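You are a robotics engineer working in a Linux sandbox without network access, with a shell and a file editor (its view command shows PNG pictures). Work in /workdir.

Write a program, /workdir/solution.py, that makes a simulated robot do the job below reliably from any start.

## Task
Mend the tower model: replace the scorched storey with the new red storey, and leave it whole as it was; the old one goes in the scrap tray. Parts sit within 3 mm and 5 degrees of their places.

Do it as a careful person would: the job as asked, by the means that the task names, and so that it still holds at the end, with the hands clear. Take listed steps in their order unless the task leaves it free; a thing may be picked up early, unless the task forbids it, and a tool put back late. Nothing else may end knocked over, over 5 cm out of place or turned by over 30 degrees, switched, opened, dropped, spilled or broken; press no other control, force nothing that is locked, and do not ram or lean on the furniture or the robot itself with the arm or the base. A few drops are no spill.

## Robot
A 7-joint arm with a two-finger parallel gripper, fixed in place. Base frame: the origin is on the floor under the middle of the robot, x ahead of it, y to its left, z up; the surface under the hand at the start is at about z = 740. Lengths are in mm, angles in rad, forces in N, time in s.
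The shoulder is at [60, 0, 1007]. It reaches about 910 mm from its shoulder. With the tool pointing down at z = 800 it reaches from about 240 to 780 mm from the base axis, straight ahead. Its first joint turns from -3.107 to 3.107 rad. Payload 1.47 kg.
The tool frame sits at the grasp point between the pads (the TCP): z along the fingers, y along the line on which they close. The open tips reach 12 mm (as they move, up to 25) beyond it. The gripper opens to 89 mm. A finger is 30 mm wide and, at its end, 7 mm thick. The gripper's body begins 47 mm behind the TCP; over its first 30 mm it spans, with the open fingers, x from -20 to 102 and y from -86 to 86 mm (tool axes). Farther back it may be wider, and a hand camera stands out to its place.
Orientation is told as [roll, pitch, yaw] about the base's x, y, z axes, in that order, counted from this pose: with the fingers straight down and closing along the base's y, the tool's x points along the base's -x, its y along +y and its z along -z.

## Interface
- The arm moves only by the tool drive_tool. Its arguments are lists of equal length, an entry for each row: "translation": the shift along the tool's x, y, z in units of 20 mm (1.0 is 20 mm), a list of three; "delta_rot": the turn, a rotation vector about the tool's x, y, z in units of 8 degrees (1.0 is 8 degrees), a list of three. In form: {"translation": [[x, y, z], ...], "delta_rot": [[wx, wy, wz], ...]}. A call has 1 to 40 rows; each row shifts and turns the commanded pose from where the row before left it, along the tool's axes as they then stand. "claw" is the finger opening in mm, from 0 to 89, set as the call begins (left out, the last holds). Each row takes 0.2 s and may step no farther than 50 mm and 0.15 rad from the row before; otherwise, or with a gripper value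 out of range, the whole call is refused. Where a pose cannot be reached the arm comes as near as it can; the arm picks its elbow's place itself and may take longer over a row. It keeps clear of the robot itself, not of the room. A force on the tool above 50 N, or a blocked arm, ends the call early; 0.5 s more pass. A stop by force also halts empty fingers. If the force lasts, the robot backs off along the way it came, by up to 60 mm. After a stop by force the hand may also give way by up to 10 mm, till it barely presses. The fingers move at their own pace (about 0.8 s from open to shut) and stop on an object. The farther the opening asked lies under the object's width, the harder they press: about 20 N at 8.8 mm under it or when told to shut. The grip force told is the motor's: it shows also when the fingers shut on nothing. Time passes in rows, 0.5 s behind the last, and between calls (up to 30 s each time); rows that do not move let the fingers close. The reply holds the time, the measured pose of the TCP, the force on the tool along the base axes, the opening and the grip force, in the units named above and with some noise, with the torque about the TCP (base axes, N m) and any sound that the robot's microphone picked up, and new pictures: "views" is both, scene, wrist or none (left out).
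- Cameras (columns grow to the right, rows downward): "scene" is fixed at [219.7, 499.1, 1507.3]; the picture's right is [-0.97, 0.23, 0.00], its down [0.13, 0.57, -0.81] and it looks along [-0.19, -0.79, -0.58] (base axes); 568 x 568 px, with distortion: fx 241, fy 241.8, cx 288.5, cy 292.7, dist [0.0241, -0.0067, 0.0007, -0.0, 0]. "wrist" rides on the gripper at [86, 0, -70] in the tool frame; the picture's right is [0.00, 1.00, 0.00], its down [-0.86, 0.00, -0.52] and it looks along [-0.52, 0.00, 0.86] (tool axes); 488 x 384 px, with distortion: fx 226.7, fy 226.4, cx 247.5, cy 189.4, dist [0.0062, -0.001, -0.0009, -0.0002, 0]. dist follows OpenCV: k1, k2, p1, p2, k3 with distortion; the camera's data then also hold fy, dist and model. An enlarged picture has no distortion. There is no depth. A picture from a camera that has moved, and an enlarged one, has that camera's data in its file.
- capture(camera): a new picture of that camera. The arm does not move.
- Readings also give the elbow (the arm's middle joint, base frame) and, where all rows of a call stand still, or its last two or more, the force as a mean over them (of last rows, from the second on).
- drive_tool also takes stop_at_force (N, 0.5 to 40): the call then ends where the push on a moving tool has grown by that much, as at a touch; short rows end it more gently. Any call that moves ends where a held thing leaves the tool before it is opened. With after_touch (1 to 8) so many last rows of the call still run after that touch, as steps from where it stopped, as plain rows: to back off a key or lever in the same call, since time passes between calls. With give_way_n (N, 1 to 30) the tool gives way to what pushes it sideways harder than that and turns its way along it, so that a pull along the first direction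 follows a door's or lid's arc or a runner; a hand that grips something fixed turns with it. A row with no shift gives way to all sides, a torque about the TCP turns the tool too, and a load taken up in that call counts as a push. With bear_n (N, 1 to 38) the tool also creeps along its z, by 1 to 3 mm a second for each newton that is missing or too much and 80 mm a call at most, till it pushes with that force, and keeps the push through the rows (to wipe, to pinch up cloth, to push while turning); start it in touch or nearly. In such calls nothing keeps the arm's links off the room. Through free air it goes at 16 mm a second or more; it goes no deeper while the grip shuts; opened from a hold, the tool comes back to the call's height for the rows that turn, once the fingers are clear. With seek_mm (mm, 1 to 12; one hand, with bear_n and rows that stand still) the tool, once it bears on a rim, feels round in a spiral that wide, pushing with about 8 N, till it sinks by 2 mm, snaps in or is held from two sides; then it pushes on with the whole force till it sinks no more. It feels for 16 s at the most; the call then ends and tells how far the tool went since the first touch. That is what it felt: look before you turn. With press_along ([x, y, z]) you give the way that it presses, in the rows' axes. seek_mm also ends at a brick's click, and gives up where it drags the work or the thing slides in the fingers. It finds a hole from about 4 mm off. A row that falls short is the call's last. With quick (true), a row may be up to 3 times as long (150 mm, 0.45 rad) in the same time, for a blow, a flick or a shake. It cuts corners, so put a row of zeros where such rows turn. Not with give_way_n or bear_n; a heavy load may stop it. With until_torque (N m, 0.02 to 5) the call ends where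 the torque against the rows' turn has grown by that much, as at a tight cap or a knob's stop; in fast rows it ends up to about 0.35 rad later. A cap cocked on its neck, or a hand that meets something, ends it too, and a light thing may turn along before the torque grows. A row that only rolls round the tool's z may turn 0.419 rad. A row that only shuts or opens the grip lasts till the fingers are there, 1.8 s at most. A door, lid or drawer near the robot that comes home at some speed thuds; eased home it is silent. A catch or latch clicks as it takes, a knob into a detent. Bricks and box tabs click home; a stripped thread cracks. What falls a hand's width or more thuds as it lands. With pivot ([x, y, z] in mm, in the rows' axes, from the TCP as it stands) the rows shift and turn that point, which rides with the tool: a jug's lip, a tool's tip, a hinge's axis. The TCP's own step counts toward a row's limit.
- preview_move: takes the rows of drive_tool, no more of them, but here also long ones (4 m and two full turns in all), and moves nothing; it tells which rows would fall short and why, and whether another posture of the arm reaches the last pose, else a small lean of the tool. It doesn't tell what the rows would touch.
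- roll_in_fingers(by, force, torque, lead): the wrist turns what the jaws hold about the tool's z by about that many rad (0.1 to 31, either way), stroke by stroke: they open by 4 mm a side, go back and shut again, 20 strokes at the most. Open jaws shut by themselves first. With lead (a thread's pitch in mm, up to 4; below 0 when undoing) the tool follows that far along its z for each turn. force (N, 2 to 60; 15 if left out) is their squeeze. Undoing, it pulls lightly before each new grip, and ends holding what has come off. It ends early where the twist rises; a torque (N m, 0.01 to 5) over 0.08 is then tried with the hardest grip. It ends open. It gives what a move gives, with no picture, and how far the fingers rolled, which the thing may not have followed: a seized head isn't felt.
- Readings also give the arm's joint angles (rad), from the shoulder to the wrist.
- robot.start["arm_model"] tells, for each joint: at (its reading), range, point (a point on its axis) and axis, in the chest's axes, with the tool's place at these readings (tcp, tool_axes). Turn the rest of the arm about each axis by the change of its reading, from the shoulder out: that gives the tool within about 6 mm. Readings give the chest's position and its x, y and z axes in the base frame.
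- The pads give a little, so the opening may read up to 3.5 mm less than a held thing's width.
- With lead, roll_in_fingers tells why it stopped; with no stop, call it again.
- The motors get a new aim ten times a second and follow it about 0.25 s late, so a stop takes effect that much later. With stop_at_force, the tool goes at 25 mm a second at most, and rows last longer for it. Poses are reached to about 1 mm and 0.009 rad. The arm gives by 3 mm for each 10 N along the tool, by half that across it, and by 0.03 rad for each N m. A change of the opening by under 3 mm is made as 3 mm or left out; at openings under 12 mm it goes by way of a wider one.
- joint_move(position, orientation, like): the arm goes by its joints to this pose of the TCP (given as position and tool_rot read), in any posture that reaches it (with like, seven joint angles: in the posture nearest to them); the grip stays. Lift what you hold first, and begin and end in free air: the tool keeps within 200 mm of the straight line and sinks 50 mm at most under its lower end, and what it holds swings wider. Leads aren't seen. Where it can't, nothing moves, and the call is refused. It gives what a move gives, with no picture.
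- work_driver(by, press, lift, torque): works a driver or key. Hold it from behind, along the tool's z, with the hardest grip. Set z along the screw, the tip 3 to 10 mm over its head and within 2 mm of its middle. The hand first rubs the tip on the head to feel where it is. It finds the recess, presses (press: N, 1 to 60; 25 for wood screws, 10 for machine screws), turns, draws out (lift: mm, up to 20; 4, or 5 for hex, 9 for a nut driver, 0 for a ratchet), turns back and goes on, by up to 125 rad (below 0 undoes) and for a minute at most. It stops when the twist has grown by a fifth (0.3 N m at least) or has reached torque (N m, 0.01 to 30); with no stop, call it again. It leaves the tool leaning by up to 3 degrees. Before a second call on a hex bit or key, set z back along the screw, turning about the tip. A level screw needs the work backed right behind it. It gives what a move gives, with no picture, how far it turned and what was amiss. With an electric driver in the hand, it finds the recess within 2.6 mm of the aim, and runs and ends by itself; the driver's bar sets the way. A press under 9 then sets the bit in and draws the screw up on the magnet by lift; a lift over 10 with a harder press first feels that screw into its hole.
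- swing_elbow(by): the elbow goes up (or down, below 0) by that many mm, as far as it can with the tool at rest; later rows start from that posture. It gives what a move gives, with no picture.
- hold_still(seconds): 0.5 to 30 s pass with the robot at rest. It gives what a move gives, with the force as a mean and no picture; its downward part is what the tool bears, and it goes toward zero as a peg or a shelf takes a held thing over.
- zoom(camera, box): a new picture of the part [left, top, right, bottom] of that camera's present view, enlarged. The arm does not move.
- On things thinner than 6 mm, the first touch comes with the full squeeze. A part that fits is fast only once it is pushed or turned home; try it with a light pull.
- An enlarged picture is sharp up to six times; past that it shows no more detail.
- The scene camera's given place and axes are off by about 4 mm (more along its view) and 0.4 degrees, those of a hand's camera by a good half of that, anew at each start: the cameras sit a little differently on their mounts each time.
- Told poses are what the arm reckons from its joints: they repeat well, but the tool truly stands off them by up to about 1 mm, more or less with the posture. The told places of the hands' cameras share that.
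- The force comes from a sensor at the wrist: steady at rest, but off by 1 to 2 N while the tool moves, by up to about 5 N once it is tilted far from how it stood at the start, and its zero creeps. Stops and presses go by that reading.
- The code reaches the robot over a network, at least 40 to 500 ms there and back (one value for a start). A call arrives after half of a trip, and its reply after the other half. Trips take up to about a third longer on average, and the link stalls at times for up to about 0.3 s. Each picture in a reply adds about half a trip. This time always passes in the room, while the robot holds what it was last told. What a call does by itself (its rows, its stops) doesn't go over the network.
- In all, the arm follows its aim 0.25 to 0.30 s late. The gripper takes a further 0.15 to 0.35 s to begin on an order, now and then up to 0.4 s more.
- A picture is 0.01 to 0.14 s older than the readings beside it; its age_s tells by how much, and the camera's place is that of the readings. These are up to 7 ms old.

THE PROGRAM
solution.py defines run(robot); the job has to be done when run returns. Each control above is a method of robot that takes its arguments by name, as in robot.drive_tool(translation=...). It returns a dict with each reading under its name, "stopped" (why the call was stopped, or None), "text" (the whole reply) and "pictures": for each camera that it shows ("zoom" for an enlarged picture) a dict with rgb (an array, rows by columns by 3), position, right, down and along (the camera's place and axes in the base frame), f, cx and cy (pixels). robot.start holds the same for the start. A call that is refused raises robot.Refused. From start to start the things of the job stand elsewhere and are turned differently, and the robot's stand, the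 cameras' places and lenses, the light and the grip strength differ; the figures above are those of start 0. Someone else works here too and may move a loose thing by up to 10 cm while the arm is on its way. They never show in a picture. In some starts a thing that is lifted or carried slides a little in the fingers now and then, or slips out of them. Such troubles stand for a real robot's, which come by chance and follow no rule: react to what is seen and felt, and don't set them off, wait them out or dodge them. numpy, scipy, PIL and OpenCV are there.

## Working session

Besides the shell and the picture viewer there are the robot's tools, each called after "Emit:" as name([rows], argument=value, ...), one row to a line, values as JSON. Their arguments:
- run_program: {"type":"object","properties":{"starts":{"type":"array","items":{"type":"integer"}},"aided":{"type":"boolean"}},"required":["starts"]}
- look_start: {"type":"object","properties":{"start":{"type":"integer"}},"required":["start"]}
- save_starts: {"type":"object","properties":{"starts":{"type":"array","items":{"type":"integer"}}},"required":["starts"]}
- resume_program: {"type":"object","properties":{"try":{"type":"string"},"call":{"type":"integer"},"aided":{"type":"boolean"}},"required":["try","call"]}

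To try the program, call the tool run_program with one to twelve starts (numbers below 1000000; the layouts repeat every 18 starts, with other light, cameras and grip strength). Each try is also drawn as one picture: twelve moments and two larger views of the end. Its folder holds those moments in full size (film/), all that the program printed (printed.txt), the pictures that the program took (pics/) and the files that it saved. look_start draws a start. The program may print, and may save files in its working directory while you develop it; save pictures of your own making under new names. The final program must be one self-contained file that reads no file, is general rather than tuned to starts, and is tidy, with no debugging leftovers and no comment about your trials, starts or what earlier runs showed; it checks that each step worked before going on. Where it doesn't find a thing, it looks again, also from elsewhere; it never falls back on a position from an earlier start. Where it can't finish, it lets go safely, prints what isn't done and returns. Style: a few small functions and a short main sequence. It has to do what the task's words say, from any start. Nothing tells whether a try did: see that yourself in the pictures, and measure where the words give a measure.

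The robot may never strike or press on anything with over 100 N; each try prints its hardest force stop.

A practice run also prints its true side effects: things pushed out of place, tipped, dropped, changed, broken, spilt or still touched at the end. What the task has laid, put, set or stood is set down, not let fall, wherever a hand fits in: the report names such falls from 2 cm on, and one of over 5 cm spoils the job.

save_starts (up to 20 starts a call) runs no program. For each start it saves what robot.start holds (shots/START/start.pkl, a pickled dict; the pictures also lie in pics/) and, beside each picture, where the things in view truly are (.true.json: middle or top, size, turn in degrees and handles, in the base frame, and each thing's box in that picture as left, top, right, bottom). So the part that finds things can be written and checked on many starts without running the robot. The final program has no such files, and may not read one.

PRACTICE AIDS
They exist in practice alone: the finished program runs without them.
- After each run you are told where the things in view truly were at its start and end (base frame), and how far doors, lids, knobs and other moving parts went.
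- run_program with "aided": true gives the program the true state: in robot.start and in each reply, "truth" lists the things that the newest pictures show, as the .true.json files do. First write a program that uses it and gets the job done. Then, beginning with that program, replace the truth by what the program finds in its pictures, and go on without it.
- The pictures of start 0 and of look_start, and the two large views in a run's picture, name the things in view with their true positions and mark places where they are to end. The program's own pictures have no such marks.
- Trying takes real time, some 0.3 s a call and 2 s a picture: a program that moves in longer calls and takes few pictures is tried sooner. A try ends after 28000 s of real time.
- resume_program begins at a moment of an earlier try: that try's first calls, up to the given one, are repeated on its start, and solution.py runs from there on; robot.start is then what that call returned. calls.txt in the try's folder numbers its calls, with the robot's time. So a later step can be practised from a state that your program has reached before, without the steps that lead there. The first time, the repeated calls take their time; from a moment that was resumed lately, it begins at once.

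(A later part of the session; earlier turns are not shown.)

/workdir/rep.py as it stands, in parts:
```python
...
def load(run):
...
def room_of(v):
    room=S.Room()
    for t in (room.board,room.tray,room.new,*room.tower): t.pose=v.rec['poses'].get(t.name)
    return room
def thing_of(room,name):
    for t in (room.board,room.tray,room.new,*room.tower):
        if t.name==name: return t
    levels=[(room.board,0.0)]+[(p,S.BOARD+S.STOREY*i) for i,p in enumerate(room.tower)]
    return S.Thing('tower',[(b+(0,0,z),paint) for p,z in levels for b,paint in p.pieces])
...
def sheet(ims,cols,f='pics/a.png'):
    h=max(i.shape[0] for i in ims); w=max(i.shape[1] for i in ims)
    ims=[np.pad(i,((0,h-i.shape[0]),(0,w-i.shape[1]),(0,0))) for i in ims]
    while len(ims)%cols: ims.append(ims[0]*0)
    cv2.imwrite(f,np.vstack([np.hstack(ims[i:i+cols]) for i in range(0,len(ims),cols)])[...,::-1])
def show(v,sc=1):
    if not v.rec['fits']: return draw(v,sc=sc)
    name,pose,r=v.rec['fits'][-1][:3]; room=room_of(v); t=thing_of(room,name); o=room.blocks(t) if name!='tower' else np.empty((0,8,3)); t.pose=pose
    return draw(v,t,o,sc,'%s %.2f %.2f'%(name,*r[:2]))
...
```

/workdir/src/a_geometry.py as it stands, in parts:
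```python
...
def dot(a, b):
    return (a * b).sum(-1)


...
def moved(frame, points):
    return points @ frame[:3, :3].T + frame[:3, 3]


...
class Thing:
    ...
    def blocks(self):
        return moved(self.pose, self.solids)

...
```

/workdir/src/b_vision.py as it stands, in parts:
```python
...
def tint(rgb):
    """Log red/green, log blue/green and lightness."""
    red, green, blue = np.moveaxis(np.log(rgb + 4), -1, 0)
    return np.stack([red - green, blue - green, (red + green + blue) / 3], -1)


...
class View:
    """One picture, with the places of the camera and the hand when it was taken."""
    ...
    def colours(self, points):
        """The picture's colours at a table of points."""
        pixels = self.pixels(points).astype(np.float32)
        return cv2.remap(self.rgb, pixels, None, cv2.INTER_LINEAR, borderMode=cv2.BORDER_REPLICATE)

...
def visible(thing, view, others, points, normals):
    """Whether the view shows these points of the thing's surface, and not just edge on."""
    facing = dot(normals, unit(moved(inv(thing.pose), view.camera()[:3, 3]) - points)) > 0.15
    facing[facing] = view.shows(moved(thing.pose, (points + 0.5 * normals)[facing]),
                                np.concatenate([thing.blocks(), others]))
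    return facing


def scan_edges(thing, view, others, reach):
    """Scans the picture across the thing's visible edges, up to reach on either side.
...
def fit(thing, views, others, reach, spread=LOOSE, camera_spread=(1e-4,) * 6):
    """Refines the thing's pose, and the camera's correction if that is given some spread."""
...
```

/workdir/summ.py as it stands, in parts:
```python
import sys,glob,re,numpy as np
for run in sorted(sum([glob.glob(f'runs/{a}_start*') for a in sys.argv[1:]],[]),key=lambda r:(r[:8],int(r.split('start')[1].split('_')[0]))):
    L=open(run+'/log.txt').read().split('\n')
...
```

```bash
cd /workdir && for s in 0 1 5 6; do grep -h 'best_fit scrap\|choose scorched' runs/011_start$s/log.txt | head -7 | cut -c1-200; echo; done; python - <<'EOF'
from rep import *
ims=[]
for run,ns in (('011_start3',(63,72,82)),('011_start4',(69,90)),('011_start1',(133,)),('011_start5',(58,)),('011_start6',(227,))):
    V={v.n:v for v in load('runs/'+run)}
    ims+=[show(V[n]) for n in ns]
for s in (0,1,5,6):
    ims+=[show(v) for v in load(f'runs/011_start{s}') if v.rec['fits'] and v.rec['fits'][-1][0]=='scrap tray'][-1:]
sheet(ims,4)
EOF
```

```text
  27.4 #21 best_fit scrap tray n=6 0.63 0.00 [338.7 -741.4 732.5] yaw -135.1 tilt 0.1 (0.2s)
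  27.4 #21 best_fit scrap tray n=2 0.75 0.00 [338.6 -742.6 731.1] yaw -135.1 tilt 0.1 (0.1s)
 176.3 #150 choose scorched storey 24 goals -> ('[0.0 -19.5 33.9]', np.float64(54.0), '[-0.25 -0.25 -0.01]', '[-0.25 -0.25 0.44]', '[334.7 59.4 -3.5] yaw 0.0 tilt 0.2') (0.2s)

  25.8 #21 best_fit scrap tray n=6 0.74 0.00 [269.9 -671.2 733.5] yaw -135.0 tilt 0.0 ERR [0.9 -6.2 -6.5] -0.0 truetilt 0 (0.2s)
  25.8 #21 best_fit scrap tray n=2 0.74 0.00 [269.7 -672.8 731.4] yaw -135.0 tilt 0.0 ERR [0.7 -7.7 -8.6] 0.0 truetilt 0 (0.1s)
 158.5 #141 choose scorched storey 24 goals -> ('[0.0 0.0 31.5]', np.float64(54.0), '[-0.00 -0.00 -0.01]', '[-0.00 -0.00 0.48]', '[334.8 60.0 -3.8] yaw -0.0 tilt 0.2') (0.1s)
 194.5 #176 choose scorched storey 24 goals -> ('[0.0 0.0 31.5]', np.float64(54.0), '[0.00 0.00 0.48]', '[-0.00 -0.00 0.48]', '[334.8 60.0 -3.8] yaw -0.0 tilt 0.2') (0.1s)
 223.6 #207 choose scorched storey 24 goals -> ('[0.0 0.0 31.5]', np.float64(54.0), '[0.00 0.00 0.48]', '[-0.00 -0.00 0.48]', '[334.8 60.0 -3.8] yaw -0.0 tilt 0.2') (0.1s)
 253.9 #239 choose scorched storey 24 goals -> ('[0.0 0.0 31.5]', np.float64(54.0), '[0.01 0.00 0.49]', '[-0.00 -0.00 0.48]', '[334.8 60.0 -3.8] yaw -0.0 tilt 0.2') (0.1s)
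 289.2 #277 choose scorched storey 24 goals -> ('[0.0 0.0 31.5]', np.float64(54.0), '[0.00 0.01 0.48]', '[-0.00 -0.00 0.48]', '[334.8 60.0 -3.8] yaw -0.0 tilt 0.2') (0.1s)

  29.9 #21 best_fit scrap tray n=6 0.55 0.00 [339.7 -667.4 733.7] yaw 45.1 tilt 0.1 ERR [0.7 -2.4 -6.3] -179.9 truetilt 0 (0.2s)
  29.9 #21 best_fit scrap tray n=2 0.55 0.00 [339.7 -668.8 731.8] yaw 45.0 tilt 0.1 ERR [0.7 -3.8 -8.2] -180.0 truetilt 0 (0.1s)
  29.9 #22 best_fit scrap tray n=6 0.09 0.00 [647.8 -463.7 740.0] yaw 49.8 tilt 0.0 ERR [308.8 201.3 0.0] -175.2 truetilt 0 (0.1s)
  29.9 #22 best_fit scrap tray n=2 0.09 0.00 [647.7 -463.9 740.0] yaw 49.8 tilt 0.0 ERR [308.7 201.1 0.0] -175.2 truetilt 0 (0.0s)
  29.9 #23 best_fit scrap tray n=6 0.08 0.00 [222.0 -146.7 740.4] yaw -163.7 tilt 0.0 ERR [-117.0 518.3 0.4] -28.7 truetilt 0 (0.2s)
  29.9 #23 best_fit scrap tray n=2 0.05 0.00 [221.5 -145.3 740.9] yaw -165.4 tilt 0.0 ERR [-117.5 519.7 0.9] -30.4 truetilt 0 (0.0s)
  35.4 #27 best_fit scrap tray n=6 0.56 0.00 [339.3 -667.6 733.6] yaw -135.1 tilt 0.1 ERR [0.3 -2.6 -6.4] -0.1 truetilt 0 (0.2s)

  29.1 #21 best_fit scrap tray n=6 0.88 0.00 [374.6 -643.0 724.8] yaw -134.9 tilt 0.1 ERR [-0.4 -14.0 -15.2] 0.1 truetilt 0 (0.2s)
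  29.1 #21 best_fit scrap tray n=2 0.96 0.00 [374.3 -645.8 721.4] yaw -135.3 tilt 0.2 ERR [-0.7 -16.9 -18.6] -0.3 truetilt 0 (0.1s)
 192.9 #151 choose scorched storey 24 goals -> ('[0.0 0.0 39.5]', np.float64(54.0), '[-0.00 -0.00 -0.18]', '[0.00 0.00 0.33]', '[343.5 67.0 -13.8] yaw -0.3 tilt 0.2') (0.2s)
 233.1 #207 choose scorched storey 24 goals -> ('[0.0 14.5 42.4]', np.float64(54.0), '[-0.11 -0.12 0.32]', '[-0.12 -0.12 0.32]', '[343.5 67.0 -13.8] yaw -0.3 tilt 0.2') (0.4s)
 267.3 #233 choose scorched storey 24 goals -> ('[0.0 0.0 39.5]', np.float64(54.0), '[0.01 0.00 0.33]', '[0.00 0.00 0.33]', '[343.5 67.0 -13.8] yaw -0.3 tilt 0.2') (0.1s)
 304.2 #267 choose scorched storey 24 goals -> ('[0.0 0.0 39.5]', np.float64(54.0), '[0.01 0.01 0.32]', '[0.00 0.00 0.33]', '[343.5 67.0 -13.8] yaw -0.3 tilt 0.2') (0.1s)
 341.7 #325 choose scorched storey 24 goals -> ('[0.0 14.5 42.4]', np.float64(54.0), '[-0.11 -0.12 0.32]', '[-0.12 -0.12 0.32]', '[343.5 67.0 -13.8] yaw -0.3 tilt 0.2') (0.4s)
```

View /workdir/pics/a.png

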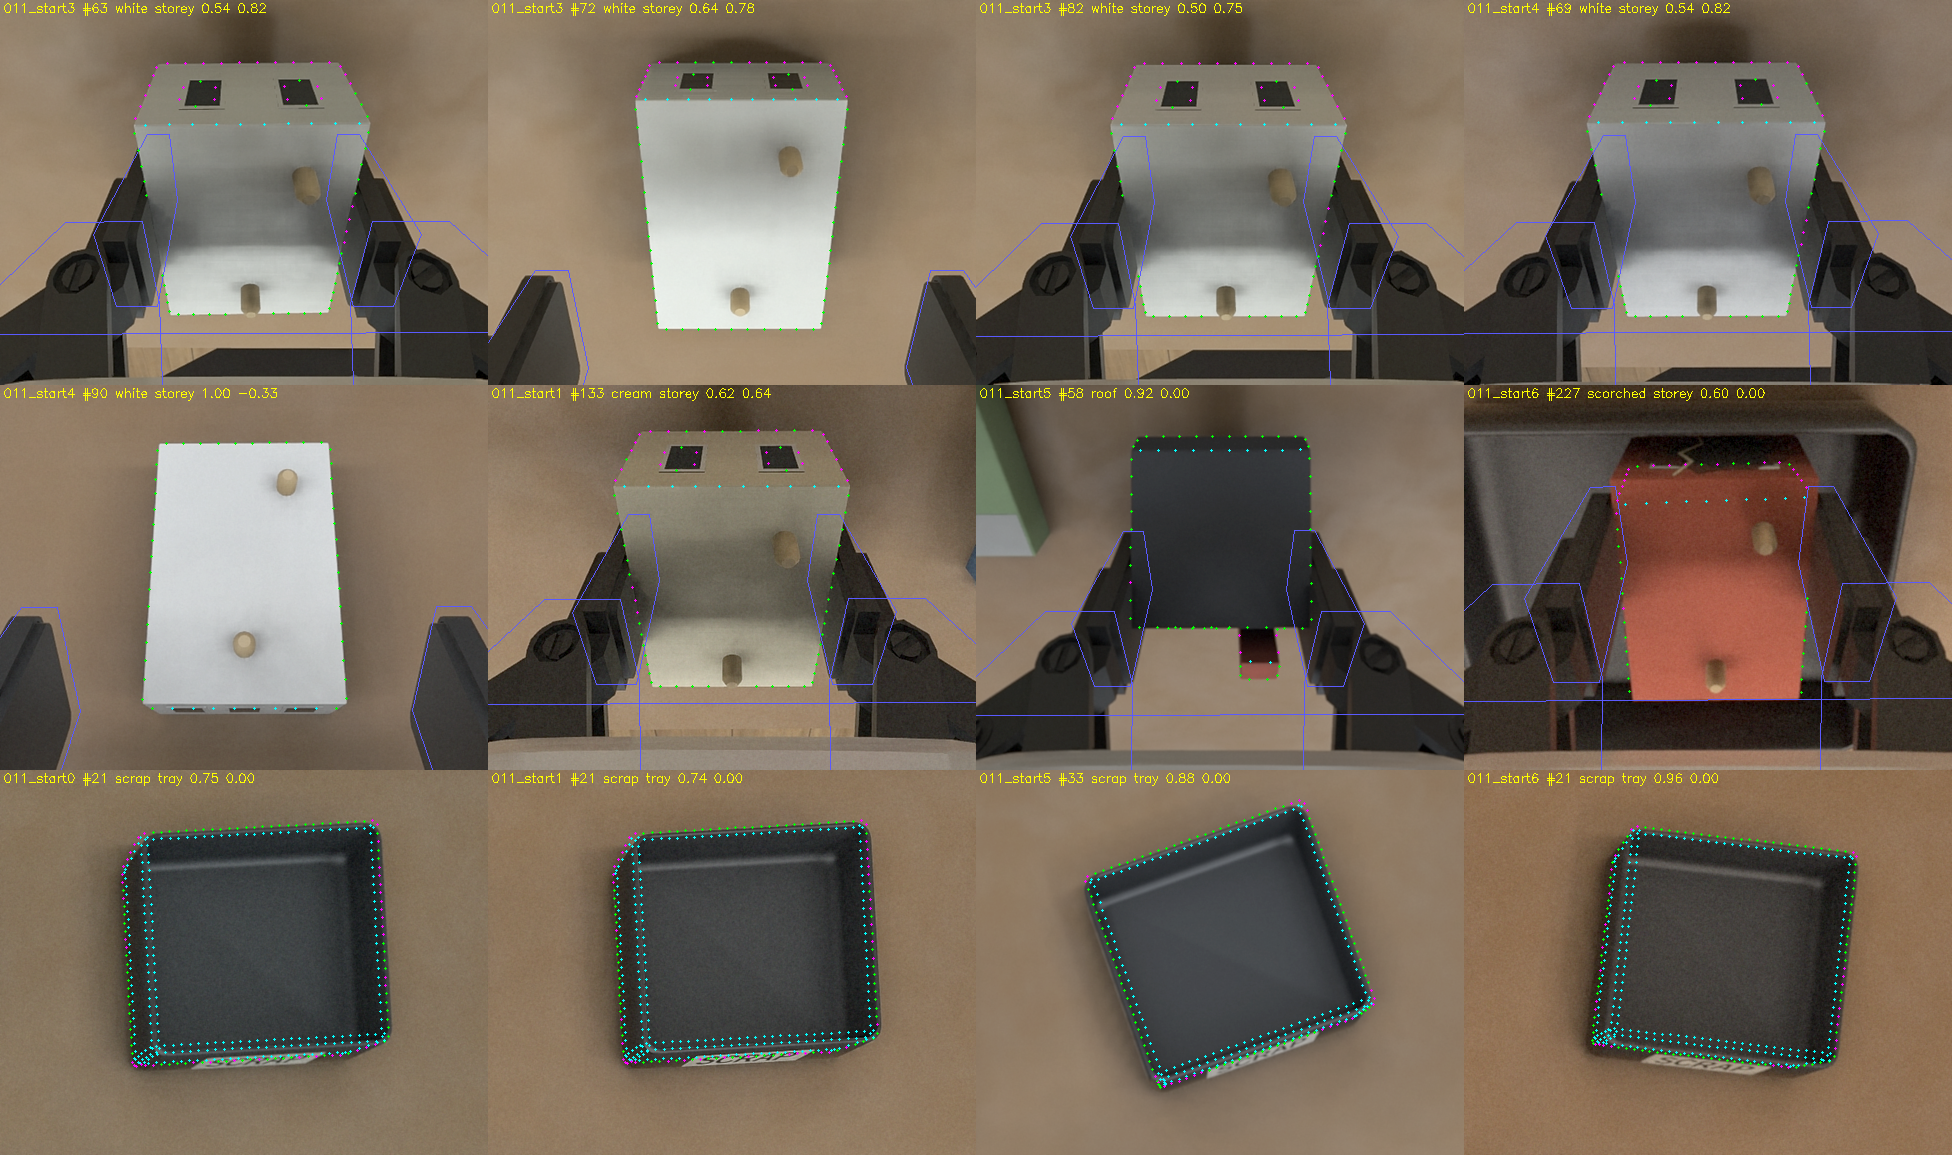

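```bash
cd /workdir && cat > dims.py <<'EOF'
from rep import *
from collections import defaultdict
from numpy.linalg import inv,norm
acc=defaultdict(list); col=defaultdict(list)
runs=sum([glob.glob(f'runs/{a}_start*') for a in sys.argv[1:]],[])
real=S.View.likeness
for run in runs:
    seen=defaultdict(int)
    for v in load(run):
        if not v.rec['fits']: continue
        name,pose,r=v.rec['fits'][-1][:3]
        if pose is None or name in('tower','scrap tray') or r[0]<0.5 or r[1]<0.1 or pose[2,2]<0.9: continue
        seen[name]+=1
        if seen[name]>14: continue
        room=room_of(v); t=thing_of(room,name); o=room.blocks(t); t.pose=pose
        S.View.likeness=lambda s,rgb,p: np.ones(rgb.shape[:-1])*0.5
        S.fit(t,[v],o,2)
        shown=S.visible(t,v,o,t.edges[0]+0.7*t.edges[1],t.edges[2])
        pts,ac,ol,off,st,gr=S.scan_edges(t,v,o,2)[:6]
        inw,nor,pa=[c[shown] for c in t.edges[1:]]
        k=st.argmax(1); d=off[np.arange(len(k)),k]/-S.dot(ac,inw)
        c=S.tint(v.colours(S.moved(t.pose,pts+2.5*inw)[:,None]))[:,0]-v.eye.table
        for p,i,n,a,dd,s,cc in zip(pts,inw,nor,pa,d,st.max(1),c):
            key=('roof' if name=='roof' else 'storey',str(a) if a!=t.paint else 'body',tuple(n.round(1)+0),tuple(i.round(1)+0),round(float(p@-i),1))
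            if s>0.1: acc[key].append(dd)
            col[(name[:5] if a==t.paint else name[:2]+'-'+a,'top' if n[2]>.5 else 'side')].append(cc)
for k in sorted(acc):
    if len(acc[k])>25: print(k[:2],*[np.array(x) for x in k[2:4]],k[4],'n',len(acc[k]),'outward %.2f iqr %.2f'%(np.median(acc[k]),np.subtract(*np.percentile(acc[k],[75,25]))))
np.set_printoptions(precision=2,suppress=True)
for k in sorted(col): print(k,len(col[k]),*np.percentile(col[k],[3,50,97],axis=0).T)
EOF
python dims.py 009 011
```

```text
('roof', 'body') [ 0.  -0.6  0.8] [-1.  0.  0.] 27.0 n 240 outward 0.01 iqr 0.05
('roof', 'body') [ 0.  -0.6  0.8] [ 0.  -0.8 -0.6] 22.5 n 240 outward 0.29 iqr 0.22
('roof', 'body') [ 0.  -0.6  0.8] [0.  0.8 0.6] 30.7 n 168 outward 0.00 iqr 0.17
('roof', 'body') [ 0.  -0.6  0.8] [1. 0. 0.] 27.0 n 240 outward 0.01 iqr 0.07
('roof', 'body') [0. 0. 1.] [ 0. -1.  0.] 44.0 n 449 outward 0.14 iqr 2.21
('roof', 'body') [0. 0. 1.] [0. 1. 0.] 44.0 n 315 outward -0.04 iqr 1.16
('roof', 'body') [0.  0.6 0.8] [-1.  0.  0.] 27.0 n 460 outward 0.01 iqr 0.15
('roof', 'body') [0.  0.6 0.8] [ 0.  -0.8  0.6] 30.7 n 449 outward 0.13 iqr 2.30
('roof', 'body') [0.  0.6 0.8] [ 0.   0.8 -0.6] 22.5 n 460 outward 0.06 iqr 0.14
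('roof', 'body') [0.  0.6 0.8] [1. 0. 0.] 27.0 n 438 outward -0.00 iqr 0.20
('roof', 'body') [0. 1. 0.] [-1.  0.  0.] 27.0 n 92 outward -0.09 iqr 0.30
('roof', 'body') [0. 1. 0.] [ 0.  0. -1.] 10.0 n 449 outward -0.33 iqr 8.97
('roof', 'body') [0. 1. 0.] [0. 0. 1.] 0.0 n 452 outward 0.02 iqr 1.11
('roof', 'body') [0. 1. 0.] [1. 0. 0.] 27.0 n 92 outward -0.05 iqr 0.15
('roof', 'red') [0. 0. 1.] [-1.  0.  0.] 18.0 n 92 outward 0.12 iqr 0.12
('roof', 'red') [0. 0. 1.] [ 0. -1.  0.] -11.0 n 92 outward -1.24 iqr 0.71
('roof', 'red') [0. 0. 1.] [0. 1. 0.] 21.0 n 92 outward 1.23 iqr 0.85
('roof', 'red') [0. 0. 1.] [1. 0. 0.] -6.0 n 92 outward 0.04 iqr 0.29
('roof', 'red') [0. 1. 0.] [-1.  0.  0.] 18.0 n 92 outward -0.36 iqr 0.11
('roof', 'red') [0. 1. 0.] [ 0.  0. -1.] 44.0 n 92 outward 1.44 iqr 1.24
('roof', 'red') [0. 1. 0.] [1. 0. 0.] -6.0 n 92 outward -0.13 iqr 0.23
('storey', 'black') [0. 1. 0.] [-1.  0.  0.] -9.2 n 360 outward 1.24 iqr 0.06
('storey', 'black') [0. 1. 0.] [-1.  0.  0.] 17.8 n 360 outward -1.47 iqr 0.11
('storey', 'black') [0. 1. 0.] [ 0.  0. -1.] 23.8 n 360 outward -1.11 iqr 0.86
('storey', 'black') [0. 1. 0.] [0. 0. 1.] -11.2 n 360 outward 0.56 iqr 0.44
('storey', 'black') [0. 1. 0.] [1. 0. 0.] -9.2 n 360 outward 1.26 iqr 0.07
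('storey', 'black') [0. 1. 0.] [1. 0. 0.] 17.8 n 360 outward -1.46 iqr 0.16
('storey', 'body') [-1.  0.  0.] [ 0. -1.  0.] 40.0 n 48 outward -0.28 iqr 1.22
('storey', 'body') [-1.  0.  0.] [ 0.  0. -1.] 31.0 n 128 outward -0.13 iqr 7.91
('storey', 'body') [-1.  0.  0.] [0. 0. 1.] 0.0 n 121 outward -0.29 iqr 4.24
('storey', 'body') [-1.  0.  0.] [0. 1. 0.] 40.0 n 48 outward 0.18 iqr 1.40
('storey', 'body') [ 0. -1.  0.] [-1.  0.  0.] 27.0 n 54 outward -0.09 iqr 0.26
('storey', 'body') [ 0. -1.  0.] [ 0.  0. -1.] 31.0 n 100 outward -5.12 iqr 8.11
('storey', 'body') [ 0. -1.  0.] [0. 0. 1.] 0.0 n 81 outward -6.61 iqr 7.99
('storey', 'body') [ 0. -1.  0.] [1. 0. 0.] 27.0 n 54 outward -0.12 iqr 0.88
('storey', 'body') [0. 0. 1.] [-1.  0.  0.] 27.0 n 3937 outward 0.02 iqr 0.11
('storey', 'body') [0. 0. 1.] [ 0. -1.  0.] 40.0 n 2466 outward 0.00 iqr 0.19
('storey', 'body') [0. 0. 1.] [0. 1. 0.] 40.0 n 2305 outward 0.01 iqr 0.12
('storey', 'body') [0. 0. 1.] [1. 0. 0.] 27.0 n 3853 outward 0.02 iqr 0.10
('storey', 'body') [0. 1. 0.] [-1.  0.  0.] 27.0 n 1330 outward -0.07 iqr 0.10
('storey', 'body') [0. 1. 0.] [ 0.  0. -1.] 31.0 n 2181 outward -0.01 iqr 0.46
('storey', 'body') [0. 1. 0.] [0. 0. 1.] 0.0 n 2216 outward 0.07 iqr 0.37
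('storey', 'body') [0. 1. 0.] [1. 0. 0.] 27.0 n 1330 outward -0.07 iqr 0.11
('storey', 'body') [1. 0. 0.] [ 0.  0. -1.] 31.0 n 64 outward -0.09 iqr 5.43
('storey', 'body') [1. 0. 0.] [0. 0. 1.] 0.0 n 56 outward -0.25 iqr 0.43
('bl-black', 'side') 450 [-0.24 -0.16 -0.01] [-0.02  0.12  0.26] [-1.66 -1.19  0.1 ]
('bl-white', 'side') 1 [-0.16 -0.16 -0.16] [0.15 0.15 0.15] [0.11 0.11 0.11]
('bl-white', 'top') 20 [-0.24 -0.23 -0.23] [0.27 0.27 0.27] [0.52 0.57 0.64]
('blue ', 'side') 1175 [-0.5  -0.46 -0.39] [0.4  0.45 0.49] [-1.01 -0.51 -0.26]
('blue ', 'top') 1850 [-0.53 -0.5  -0.46] [0.5  0.53 0.55] [-1.03 -0.07  0.29]
('cr-black', 'side') 450 [-0.4  -0.2  -0.02] [0.   0.11 0.21] [-1.63 -1.27 -0.82]
('cr-white', 'side') 3 [-0.19 -0.19 -0.18] [0.2  0.21 0.21] [0.32 0.32 0.32]
('cr-white', 'top') 9 [-0.22 -0.2  -0.19] [0.19 0.19 0.22] [0.6  0.64 0.66]
('cream', 'side') 1196 [-0.14 -0.11 -0.06] [0.01 0.04 0.07] [-0.49 -0.09  0.27]
('cream', 'top') 1857 [-0.19 -0.18 -0.15] [0.09 0.13 0.16] [-0.61  0.36  0.69]
('gr-black', 'side') 18 [-0.41 -0.39  0.06] [-0.03  0.07  0.1 ] [-0.68 -0.59 -0.52]
('grey ', 'side') 32 [-0.28 -0.25 -0.1 ] [0.04 0.24 0.25] [-0.54 -0.13 -0.07]
('grey ', 'top') 52 [-0.25 -0.24 -0.23] [0.26 0.27 0.29] [-0.14  0.04  0.2 ]
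('re-black', 'side') 250 [-0.42 -0.13 -0.05] [0.03 0.13 0.28] [-1.66 -1.12 -0.56]
('red s', 'side') 604 [0.38 0.52 0.6 ] [-0.09  0.02  0.09] [-1.17 -0.67 -0.38]
('red s', 'top') 722 [0.43 0.47 0.53] [0.02 0.08 0.12] [-0.99 -0.09 -0.01]
('ro-red', 'side') 276 [0.37 0.5  0.63] [-0.05  0.07  0.28] [-2.52 -1.56 -1.18]
('ro-red', 'top') 368 [0.43 0.46 0.5 ] [0.06 0.09 0.12] [-0.39 -0.19  0.07]
('roof', 'side') 1104 [-0.24 -0.19 -0.1 ] [0.15 0.24 0.29] [-1.67 -1.15 -0.92]
('roof', 'top') 3486 [-0.27 -0.23 -0.17] [0.24 0.31 0.34] [-1.48 -0.88 -0.28]
('scorc', 'side') 1651 [-0.13  0.5   0.6 ] [-0.09  0.01  0.3 ] [-2.62 -0.91 -0.45]
('scorc', 'top') 3073 [0.44 0.5  0.55] [-0.01  0.07  0.11] [-1.02 -0.2   0.14]
('wh-black', 'side') 792 [-0.24 -0.13 -0.02] [-0.03  0.1   0.23] [-1.65 -1.35 -0.71]
('white', 'side') 2092 [-0.19 -0.16 -0.13] [0.09 0.15 0.2 ] [-0.61 -0.1   0.26]
('white', 'top') 3261 [-0.23 -0.21 -0.19] [0.22 0.25 0.27] [-0.43  0.43  0.79]
('ye-black', 'side') 432 [-0.29 -0.16  0.  ] [-0.03  0.1   0.21] [-1.59 -1.27 -0.87]
('yello', 'side') 1152 [-0.01  0.02  0.07] [-0.78 -0.65 -0.54] [-0.97 -0.48 -0.27]
('yello', 'top') 1809 [-0.08 -0.05 -0.01] [-0.58 -0.49 -0.43] [-1.01 -0.01  0.32]
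```

```bash
cd /workdir && cat build.sh && cat src/a_geometry.py src/b_vision.py
```

```text
#!/bin/bash
cd /workdir
cat src/[a-e]_*.py > clean.py
if [ "$1" = final ]; then cp clean.py solution.py; else cat clean.py src/z_dev.py $1 > solution.py; fi
python -m py_compile solution.py && wc -l clean.py
"""Mends the tower model: takes it down to the scorched storey, puts that in the scrap tray,
sets the red storey in its place and builds the rest up again.

Things are modelled as sets of eight-cornered blocks. They are found by colour in the wrist
camera's pictures and measured by fitting their edges to those pictures.
Poses are 4 x 4 matrices, lengths are in mm and angles in rad.
"""
import itertools

import cv2
import numpy as np
from numpy.linalg import inv, norm
from scipy.spatial.transform import Rotation

TABLE_Z = 740.0
SHOULDER = np.array([60.0, 0.0, 1007.0])
STOREY, BOARD, TRAY_FLOOR = 31.0, 16.0, 4.0          # heights
PEGS = ((0.0, -24.0), (12.5, 24.0))
HOVER, LIFT = 60.0, 25.0                             # stand-off of the empty hand, of a held part


class Mishap(Exception):
    """A step went wrong, but may be tried again."""


class Stuck(Exception):
    """The job cannot be finished."""


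# ---------------------------------------------------------------- geometry

FACES = np.array([[0, 2, 3, 1], [4, 5, 7, 6], [0, 1, 5, 4], [2, 6, 7, 3], [0, 4, 6, 2], [1, 3, 7, 5]])


def unit(vectors):
    return vectors / (norm(vectors, axis=-1, keepdims=True) + 1e-12)


def dot(a, b):
    return (a * b).sum(-1)


def pose(shift=(0, 0, 0), turn=(0, 0, 0)):
    frame = np.eye(4)
    frame[:3, :3], frame[:3, 3] = Rotation.from_rotvec(turn).as_matrix(), shift
    return frame


def moved(frame, points):
    return points @ frame[:3, :3].T + frame[:3, 3]


def raised(frame, height):
    return pose((0, 0, height)) @ frame


def heading(frame):
    return np.arctan2(frame[1, 0], frame[0, 0])


def step(a, b):
    """Shift and turn that lead from pose a to pose b, in a's axes."""
    change = inv(a) @ b
    return np.r_[change[:3, 3], Rotation.from_matrix(change[:3, :3]).as_rotvec()]


def near(a, b, distance, degrees):
    change = step(a, b)
    return norm(change[:3]) < distance and norm(change[3:]) < np.radians(degrees)


def block(x, y, z, top_x=None, top_y=None):
    """Corners of a block with these spans; its top may have spans of its own."""
    ends = ((x, y, z[0]), (top_x or x, top_y or y, z[1]))
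    return np.array([(a, b, c) for xs, ys, c in ends for b in ys for a in xs], float)


def box(middle, size):
    return block(*[(m - s / 2, m + s / 2) for m, s in zip(middle, size)])


def planes(blocks):
    """Outward normals and offsets of the blocks' faces."""
    quads = blocks[:, FACES]
    normals = unit(np.cross(quads[:, :, 2] - quads[:, :, 0], quads[:, :, 3] - quads[:, :, 1]))
    return normals, dot(normals, quads[:, :, 0])


def clearance(these, those, enough=30.0):
    """Least gap between two sets of blocks, below 0 where they overlap."""
    apart = np.maximum(these.min(1)[:, None] - those.max(1), those.min(1) - these.max(1)[:, None])
    i, j = np.nonzero(apart.max(2) < enough)
    gaps = [apart.max(2)[i, j]]
    for a, b in ((these[i], those[j]), (those[j], these[i])):
        normals, offsets = planes(a)
        gaps.append(((normals @ b.transpose(0, 2, 1)).min(2) - offsets).max(1))
    return np.max(gaps, 0).min(initial=enough)


def hidden(points, eye, blocks):
    """For each point and each block, whether the block stands between the point and the eye."""
    normals, offsets = planes(blocks)
    rate = np.tensordot(points - eye, normals, (1, 2))
    crossing = (offsets - normals @ eye) / np.where(rate == 0, 1e-9, rate)
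    enter = np.where(rate < 0, crossing, 0).max(2)
    leave = np.where(rate >= 0, crossing, 1).min(2)
    return np.maximum(enter, 0) < np.minimum(leave, 1)


# ---------------------------------------------------------------- models

class Thing:
    """A rigid thing of painted blocks, the first being its body. Its frame has the origin in
    the middle of its underside, x across it and y from its front to its back."""

    def __init__(self, name, pieces):
        self.name, self.pieces, self.paint = name, pieces, pieces[0][1]
        self.pose, self.missing = None, True
        self.solids, self.paints = columns(p for p in pieces if np.ptp(p[0], axis=0).min() > 1)
        self.corners = np.concatenate([b for b, paint in pieces if paint == self.paint])
        self.size = np.ptp(self.corners, axis=0)
        self.middle = self.corners.min(0) + self.size / 2
        self.edges, self.marks = columns(edge_samples(pieces)), columns(mark_samples(pieces))

    def blocks(self):
        return moved(self.pose, self.solids)

    def centre(self):
        return moved(self.pose, self.middle)


def columns(rows):
    return [np.array(column) for column in zip(*rows)]


def faces(corners, least_area):
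    """Corners and normals of a block's larger faces."""
    for quad in corners[FACES]:
        area = np.cross(quad[2] - quad[0], quad[3] - quad[1]) / 2
        if norm(area) >= least_area:
            yield quad, unit(area)


def edge_samples(pieces):
    """Points along the rims of the faces: place, inward direction, normal and paint."""
    for corners, paint in pieces:
        for quad, normal in faces(corners, 70):
            for a, b in zip(quad, np.roll(quad, -1, 0)):
                count = int(norm(b - a) / 5)
                for i in range(count):
                    yield a + (b - a) * (i + 0.5) / count, unit(np.cross(normal, b - a)), normal, paint


def mark_samples(pieces):
    """Middles of the faces of pegs, holes, windows and the like: place, normal, paint."""
    for corners, paint in pieces:
        for quad, normal in faces(corners, 20):
            if paint != pieces[0][1]:
                yield quad.mean(0), normal, paint


def holes():
    return [(box((x, y, 0), (6, 6, 0.2)), 'black') for x, y in PEGS]


def storey(paint, balcony=False, sooty=False):
    pieces = [(block((-27, 27), (-40, 40), (0, STOREY)), paint)] + holes()
    pieces += [(box((x, y, STOREY + 4), (6, 6, 8)), 'wood') for x, y in PEGS]
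    if balcony:
        pieces.append((block((-21, 21), (-50, -40), (3, 11)), 'white'))
    if sooty:
        return pieces + [(box((x, 0, 15), (0.2, 6, 6)), 'black') for x in (-27, 27)] + [
            (box((0, y, 15), (6, 0.2, 6)), 'black') for y in (-40, 40)]
    pieces += [(box((x, y, 17.5), (0.2, 8.6, 12.6)), 'black') for x in (-27, 27) for y in (-24, 0, 24)]
    return pieces + [(box((x, y, 17.5), (8.6, 0.2, 12.6)), 'black')
                     for y, row in ((-40, (-16.2, 0, 16.2)), (40, (-13.5, 13.5))) for x in row]


def roof():
    return [(block((-27, 27), (-44, 44), (0, 10)), 'slate'),
            (block((-27, 27), (-44, 44), (10, 40), top_y=(-0.1, 0.1)), 'slate'),
            (block((6, 18), (-21, -11), (26, 44)), 'red')] + holes()


def board():
    return [(block((-85, 85), (-53, 75), (0, BOARD)), 'green'),
            (block((-85, 85), (-75, -53), (0, BOARD)), 'grey')]


def tray():
    walls = [block((63, 67), (-62, 62), (0, 28), (66, 70), (-65, 65)),
             block((-67, 67), (58, 62), (0, 28), (-70, 70), (61, 65))]
    walls += [moved(pose(turn=(0, 0, np.pi)), wall) for wall in walls]
    return [(b, 'slate') for b in [block((-67, 67), (-62, 62), (0, TRAY_FLOOR))] + walls]


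def hand_blocks(opening):
    """The hand in the tool frame: palm and fingers first, then what the camera cannot see."""
    half = opening / 2
    tip = np.interp(opening, (0, 30, 54, 70, 89), (25.5, 25.2, 22.5, 18.8, 12.3))
    finger = np.array([
        block((-15, 15), (half, half + 11), (tip - 38, tip), top_y=(half, half + 7)),
        block((-17, 17), (half / 2, half + 45), (-75, tip - 36), top_y=(half, half + 18))])
    return np.array([*finger, *moved(pose(turn=(0, 0, np.pi)), finger),
                     block((-30, 30), (-55, 55), (-150, -44)),
                     block((20, 106), (-20, 20), (-125, -50)),
                     block((-85, -20), (-30, 30), (-190, -110)),
                     block((-58, 58), (-58, 58), (-320, -130))])


# ---------------------------------------------------------------- vision

# Colours relative to the table's: log red/green, log blue/green, tolerance, least and most lightness.
PAINTS = {
    'red': (0.50, 0.04, 0.20, -1.6, 0.6),
    'blue': (-0.48, 0.50, 0.17, -1.6, 0.8),
    'yellow': (-0.02, -0.54, 0.22, -1.4, 0.8),
    'cream': (-0.16, 0.10, 0.08, -0.9, 1.1),
    'white': (-0.21, 0.24, 0.08, -0.6, 1.3),
    'grey': (-0.24, 0.29, 0.13, -1.1, 0.6),
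    'slate': (-0.22, 0.27, 0.13, -4.0, -0.15),
    'black': (-0.15, 0.20, 0.45, -4.0, -0.65),
    'green': (-0.38, -0.05, 0.17, -1.4, 0.6),
    'wood': (0.0, 0.02, 0.10, -1.2, 1.0),
}
LOOSE = (10, 10, 10, 0.2, 0.2, 0.2)                  # spreads of a pose: three shifts, three turns
UPRIGHT = (20, 20, 2, 0.002, 0.002, 0.2)


def tint(rgb):
    """Log red/green, log blue/green and lightness."""
    red, green, blue = np.moveaxis(np.log(rgb + 4), -1, 0)
    return np.stack([red - green, blue - green, (red + green + blue) / 3], -1)


def ramp(value):
    return np.clip(0.5 + value, 0, 1)


def camera_pose(picture):
    frame = pose(picture['position'])
    axes = np.transpose([picture['right'], picture['down'], picture['along']])
    frame[:3, :3] = Rotation.from_matrix(axes).as_matrix()
    return frame


class Eye:
    """The wrist camera, with the correction to its told place and the table's colour."""

    def __init__(self, robot, arm):
        self.robot, self.arm = robot, arm
        self.lens = robot.start['pictures']['wrist']
        self.mount = inv(arm.pose) @ camera_pose(self.lens)
        self.correction = np.eye(4)
        rgb = self.lens['rgb']
        self.table = np.median(tint(rgb[:len(rgb) // 2].astype(float)), axis=(0, 1))

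    def look(self, point=None, radius=70.0):
        """An enlarged view of what lies round the point, or else the whole view."""
        size = np.array(self.lens['rgb'].shape[1::-1])
        corner, span = np.zeros(2), size
        if point is not None:
            local = moved(inv(self.arm.pose @ self.mount), point)
            scale = self.lens['f'] / max(local[2], 1)
            span = size * np.clip(2 * radius * scale / size[1], 1 / 6, 1)
            middle = local[:2] * scale + (self.lens['cx'], self.lens['cy'])
            corner = np.clip(middle - span / 2, 0, size - span)
        reply = self.robot.zoom(camera='wrist', box=[int(v) for v in (*corner, *(corner + span))])
        return View(self, reply['pictures']['zoom'])


class View:
    """One picture, with the places of the camera and the hand when it was taken."""

    def __init__(self, eye, picture):
        self.eye, self.told = eye, camera_pose(picture)
        self.f, self.centre = picture['f'], np.array([picture['cx'], picture['cy']])
        self.rgb = cv2.GaussianBlur(picture['rgb'].astype(np.float32), (0, 0), 0.8)
        self.hand = self.told @ inv(eye.mount)
        self.fingers = moved(self.hand, hand_blocks(eye.arm.opening)[:5])

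    def camera(self):
        return self.told @ self.eye.correction

    def pixels(self, points):
        local = moved(inv(self.camera()), points)
        return self.f * local[..., :2] / np.maximum(local[..., 2:], 1e-3) + self.centre

    def rays(self, pixels):
        return unit(np.c_[(pixels - self.centre) / self.f, np.ones(len(pixels))]) @ self.camera()[:3, :3].T

    def colours(self, points):
        """The picture's colours at a table of points."""
        pixels = self.pixels(points).astype(np.float32)
        return cv2.remap(self.rgb, pixels, None, cv2.INTER_LINEAR, borderMode=cv2.BORDER_REPLICATE)

    def shows(self, points, blocks):
        """Whether each point is in the picture and not behind a finger or a block."""
        pixels = self.pixels(points)
        inside = ((pixels > 4) & (pixels < np.array(self.rgb.shape[1::-1]) - 5)).all(1)
        return inside & ~hidden(points, self.camera()[:3, 3], np.concatenate([self.fingers, blocks])).any(1)

    def likeness(self, rgb, paints):
        """How well the colours fit a paint, from 0 to 1; with several paints, one for each row."""
        model = np.array([PAINTS[p] for p in np.atleast_1d(paints)])[:, None]
        seen = tint(rgb) - self.eye.table
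        gloom = 0.3 * np.clip(-0.8 - seen[..., 2], 0, 1)
        slack = model[..., 2] + gloom + 0.02 - norm(seen[..., :2] - model[..., :2], axis=-1)
        light = np.minimum(seen[..., 2] - model[..., 3], model[..., 4] - seen[..., 2])
        return ramp(slack / 0.06) * ramp(light / 0.3)


def visible(thing, view, others, points, normals):
    """Whether the view shows these points of the thing's surface, and not just edge on."""
    facing = dot(normals, unit(moved(inv(thing.pose), view.camera()[:3, 3]) - points)) > 0.15
    facing[facing] = view.shows(moved(thing.pose, (points + 0.5 * normals)[facing]),
                                np.concatenate([thing.blocks(), others]))
    return facing


def scan_edges(thing, view, others, reach):
    """Scans the picture across the thing's visible edges, up to reach on either side.
    Gives each scan's point and direction in the thing's frame, whether it crosses an outline,
    and the offsets and strengths of the steps in colour along it."""
    shown = visible(thing, view, others, thing.edges[0] + 0.7 * thing.edges[1], thing.edges[2])
    if shown.sum() < 12:
        raise Mishap(f'the {thing.name} is out of sight')
    points, inward, normals, paints = (column[shown] for column in thing.edges)
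    eye = moved(inv(thing.pose), view.camera()[:3, 3])
    across = unit(np.cross(np.cross(normals, inward), eye - points))
    across *= -np.sign(dot(across, inward))[:, None]
    beyond = hidden(3 * (points + 1.5 * across) - 2 * eye, eye, thing.solids)
    outline = ~(beyond & (paints[:, None] == thing.paints)).any(1)
    grain = norm(eye - points, axis=1).mean() / view.f
    along = np.arange(-int(reach / grain) - 6, int(reach / grain) + 7) * grain
    rgb = view.colours(moved(thing.pose, points[:, None] + along[:, None] * across[:, None]))
    slope = norm(rgb[:, 2:] - rgb[:, :-2], axis=2) / (rgb[:, 1:-1].mean(2) + 20)
    before, here, after = slope[:, 1:-3], slope[:, 2:-2], slope[:, 3:-1]
    peak = (here > before) & (here >= after)
    offsets = along[3:-3] + peak * grain * (after - before) / (4 * here - 2 * before - 2 * after + 1e-6)
    like = view.likeness(rgb, paints)
    strengths = peak * like[:, :-6] * (1 - 0.7 * outline[:, None] * like[:, 6:]) * here ** 2 / (here ** 2 + 0.01)
    return points, across, outline, offsets, strengths, grain


def solve(scans, prior, so_far, reach):
    """The change of the unknowns that lays the edges on the steps in colour."""
    change = np.zeros(len(prior))
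    for blur in np.geomspace(reach / 2, 0.3, 10):
        matrix, vector = np.diag(prior), -prior * so_far
        for rows, offsets, strengths, grain in scans:
            spread = max(blur, grain)
            votes = strengths * np.exp(-0.5 * ((offsets - (rows @ change)[:, None]) / spread) ** 2)
            weights = 1 / (votes.sum(1) + 0.1) / (2 * spread) ** 2
            matrix = matrix + rows.T @ (rows * (weights * votes.sum(1))[:, None])
            vector = vector + rows.T @ (weights * dot(votes, offsets))
        change = np.linalg.solve(matrix, vector)
    return change


def fit(thing, views, others, reach, spread=LOOSE, camera_spread=(1e-4,) * 6):
    """Refines the thing's pose, and the camera's correction if that is given some spread."""
    eye, first = views[0].eye, thing.pose
    prior = 1 / np.r_[spread, camera_spread] ** 2
    correction = eye.correction
    for span in (reach, reach / 2, 2, 2):
        scans = []
        for view in views:
            points, across, _, *steps = scan_edges(thing, view, others, span)
            to_camera = inv(view.camera()) @ thing.pose
            seen = across @ to_camera[:3, :3].T
            rows = np.c_[across, np.cross(points, across), -seen, -np.cross(moved(to_camera, points), seen)]
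            scans.append((rows, *steps))
        change = solve(scans, prior, np.r_[step(first, thing.pose), step(correction, eye.correction)], span)
        thing.pose = thing.pose @ pose(change[:3], change[3:6])
        if len(views) > 1:
            eye.correction = eye.correction @ pose(change[6:9], change[9:])


def rate(thing, view, others):
    """The share of the thing's outlines that the picture bears out, and the like for its marks."""
    _, _, outline, offsets, strengths, grain = scan_edges(thing, view, others, 2)
    found = (strengths * (abs(offsets) < thing.size.max() / 120 + grain)).max(1) > 0.2
    marks = 0.0
    if thing.marks:
        points, normals, paints = thing.marks
        shown = visible(thing, view, others, points, normals)
        rgb = view.colours(moved(thing.pose, points)[:, None])
        agree = (view.likeness(rgb, paints) - view.likeness(rgb, thing.paint))[shown]
        marks = agree.sum() / (shown.sum() + 1)
    return found[outline].sum() / max(outline.sum(), thing.size[:2].sum() / 4), marks


def blobs(view, paint, least):
    """Convex outlines of the patches of this paint that are at least so many pixels wide."""
    mask = (view.likeness(view.rgb, paint) > 0.5).astype(np.uint8)
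    for finger in view.fingers:
        cv2.fillConvexPoly(mask, cv2.convexHull(view.pixels(finger).clip(-1e4, 1e4).astype(np.int32)), 0)
    mask = cv2.morphologyEx(mask, cv2.MORPH_OPEN, np.ones((least, least), np.uint8))
    contours = cv2.findContours(mask, cv2.RETR_EXTERNAL, cv2.CHAIN_APPROX_SIMPLE)[0]
    return [cv2.convexHull(c)[:, 0] for c in sorted(contours, key=cv2.contourArea, reverse=True)]


def match_outline(thing, view, outline, turns, count):
    """Those of the turns, made up to poses, in which the thing's outline fits a patch best."""
    rays = view.rays(outline)
    axis = unit(rays.mean(0))
    frame = Rotation.align_vectors([axis], [(0, 0, 1)])[0].as_matrix()
    angles = np.arange(24) * np.pi / 12
    ways = np.array([np.cos(angles), np.sin(angles)])
    target = ((rays @ frame[:, :2] / (rays @ axis)[:, None]) @ ways).max(0)
    corners = (thing.corners - thing.middle) @ turns.as_matrix().transpose(0, 2, 1) @ frame
    places = np.tile((0.0, 0.0, 300.0), (len(turns), 1))
    for _ in range(4):
        local = corners + places[:, None]
        extent = (local[..., :2] / local[..., 2:] @ ways).max(1)
        places[:, :2] += (target - extent) @ ways.T / 12 * places[:, 2:]
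        places *= extent.mean(1, keepdims=True) / target.mean()
    best = []
    for i in np.argsort(abs(extent - target).mean(1))[:40 * count]:
        guess = pose(view.camera()[:3, 3] + frame @ places[i], turns[i].as_rotvec()) @ pose(-thing.middle)
        if not any((abs(np.diag(inv(other) @ guess)) > 0.97).all() for other in best):
            best.append(guess)
    return best[:count]


def flipped(thing, frame, axis):
    return frame @ pose(thing.middle, np.pi * np.eye(3)[axis]) @ pose(-thing.middle)


def best_fit(thing, view, others, guesses, reach, spread):
    """Fits each guess and keeps the best; gives its ratings."""
    results = [(-9.0, 0.0, 0.0, thing.pose)]
    for thing.pose in guesses:
        try:
            fit(thing, [view], others, reach, spread)
            edges, marks = rate(thing, view, others)
            results.append((edges + marks / 2, edges, marks, thing.pose))
        except Mishap:
            continue
    _, edges, marks, thing.pose = max(results, key=lambda result: result[0])
    return edges, marks


def recognise(thing, view, others, outline, upright):
    """Gives the thing the pose that explains a patch best; tells whether that is convincing."""
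    level = Rotation.from_euler('z', np.arange(0, 360, 5)[:, None], degrees=True)
    if upright:
        eye = view.camera()[:3, 3]
        guesses = match_outline(thing, view, outline, level, 3)
        for guess in guesses:
            ray = moved(guess, thing.middle) - eye
            guess[:3, 3] += ray * (TABLE_Z - guess[2, 3]) / ray[2]
    else:
        lying = Rotation.concatenate([level * side for side in Rotation.create_group('O')])
        guesses = match_outline(thing, view, outline, lying, 4)
        guesses += match_outline(thing, view, outline, Rotation.random(6000, random_state=0), 8)
    spread, axes = (UPRIGHT, (2,)) if upright else (LOOSE, (0, 1, 2))
    guesses += [flipped(thing, guess, 2) for guess in guesses]
    best_fit(thing, view, others, guesses, thing.size.max() / 8, spread)
    twins = [thing.pose] + [flipped(thing, thing.pose, axis) for axis in axes]
    edges, marks = best_fit(thing, view, others, twins, 4, spread)
    return edges > 0.6 and marks >= 0
```

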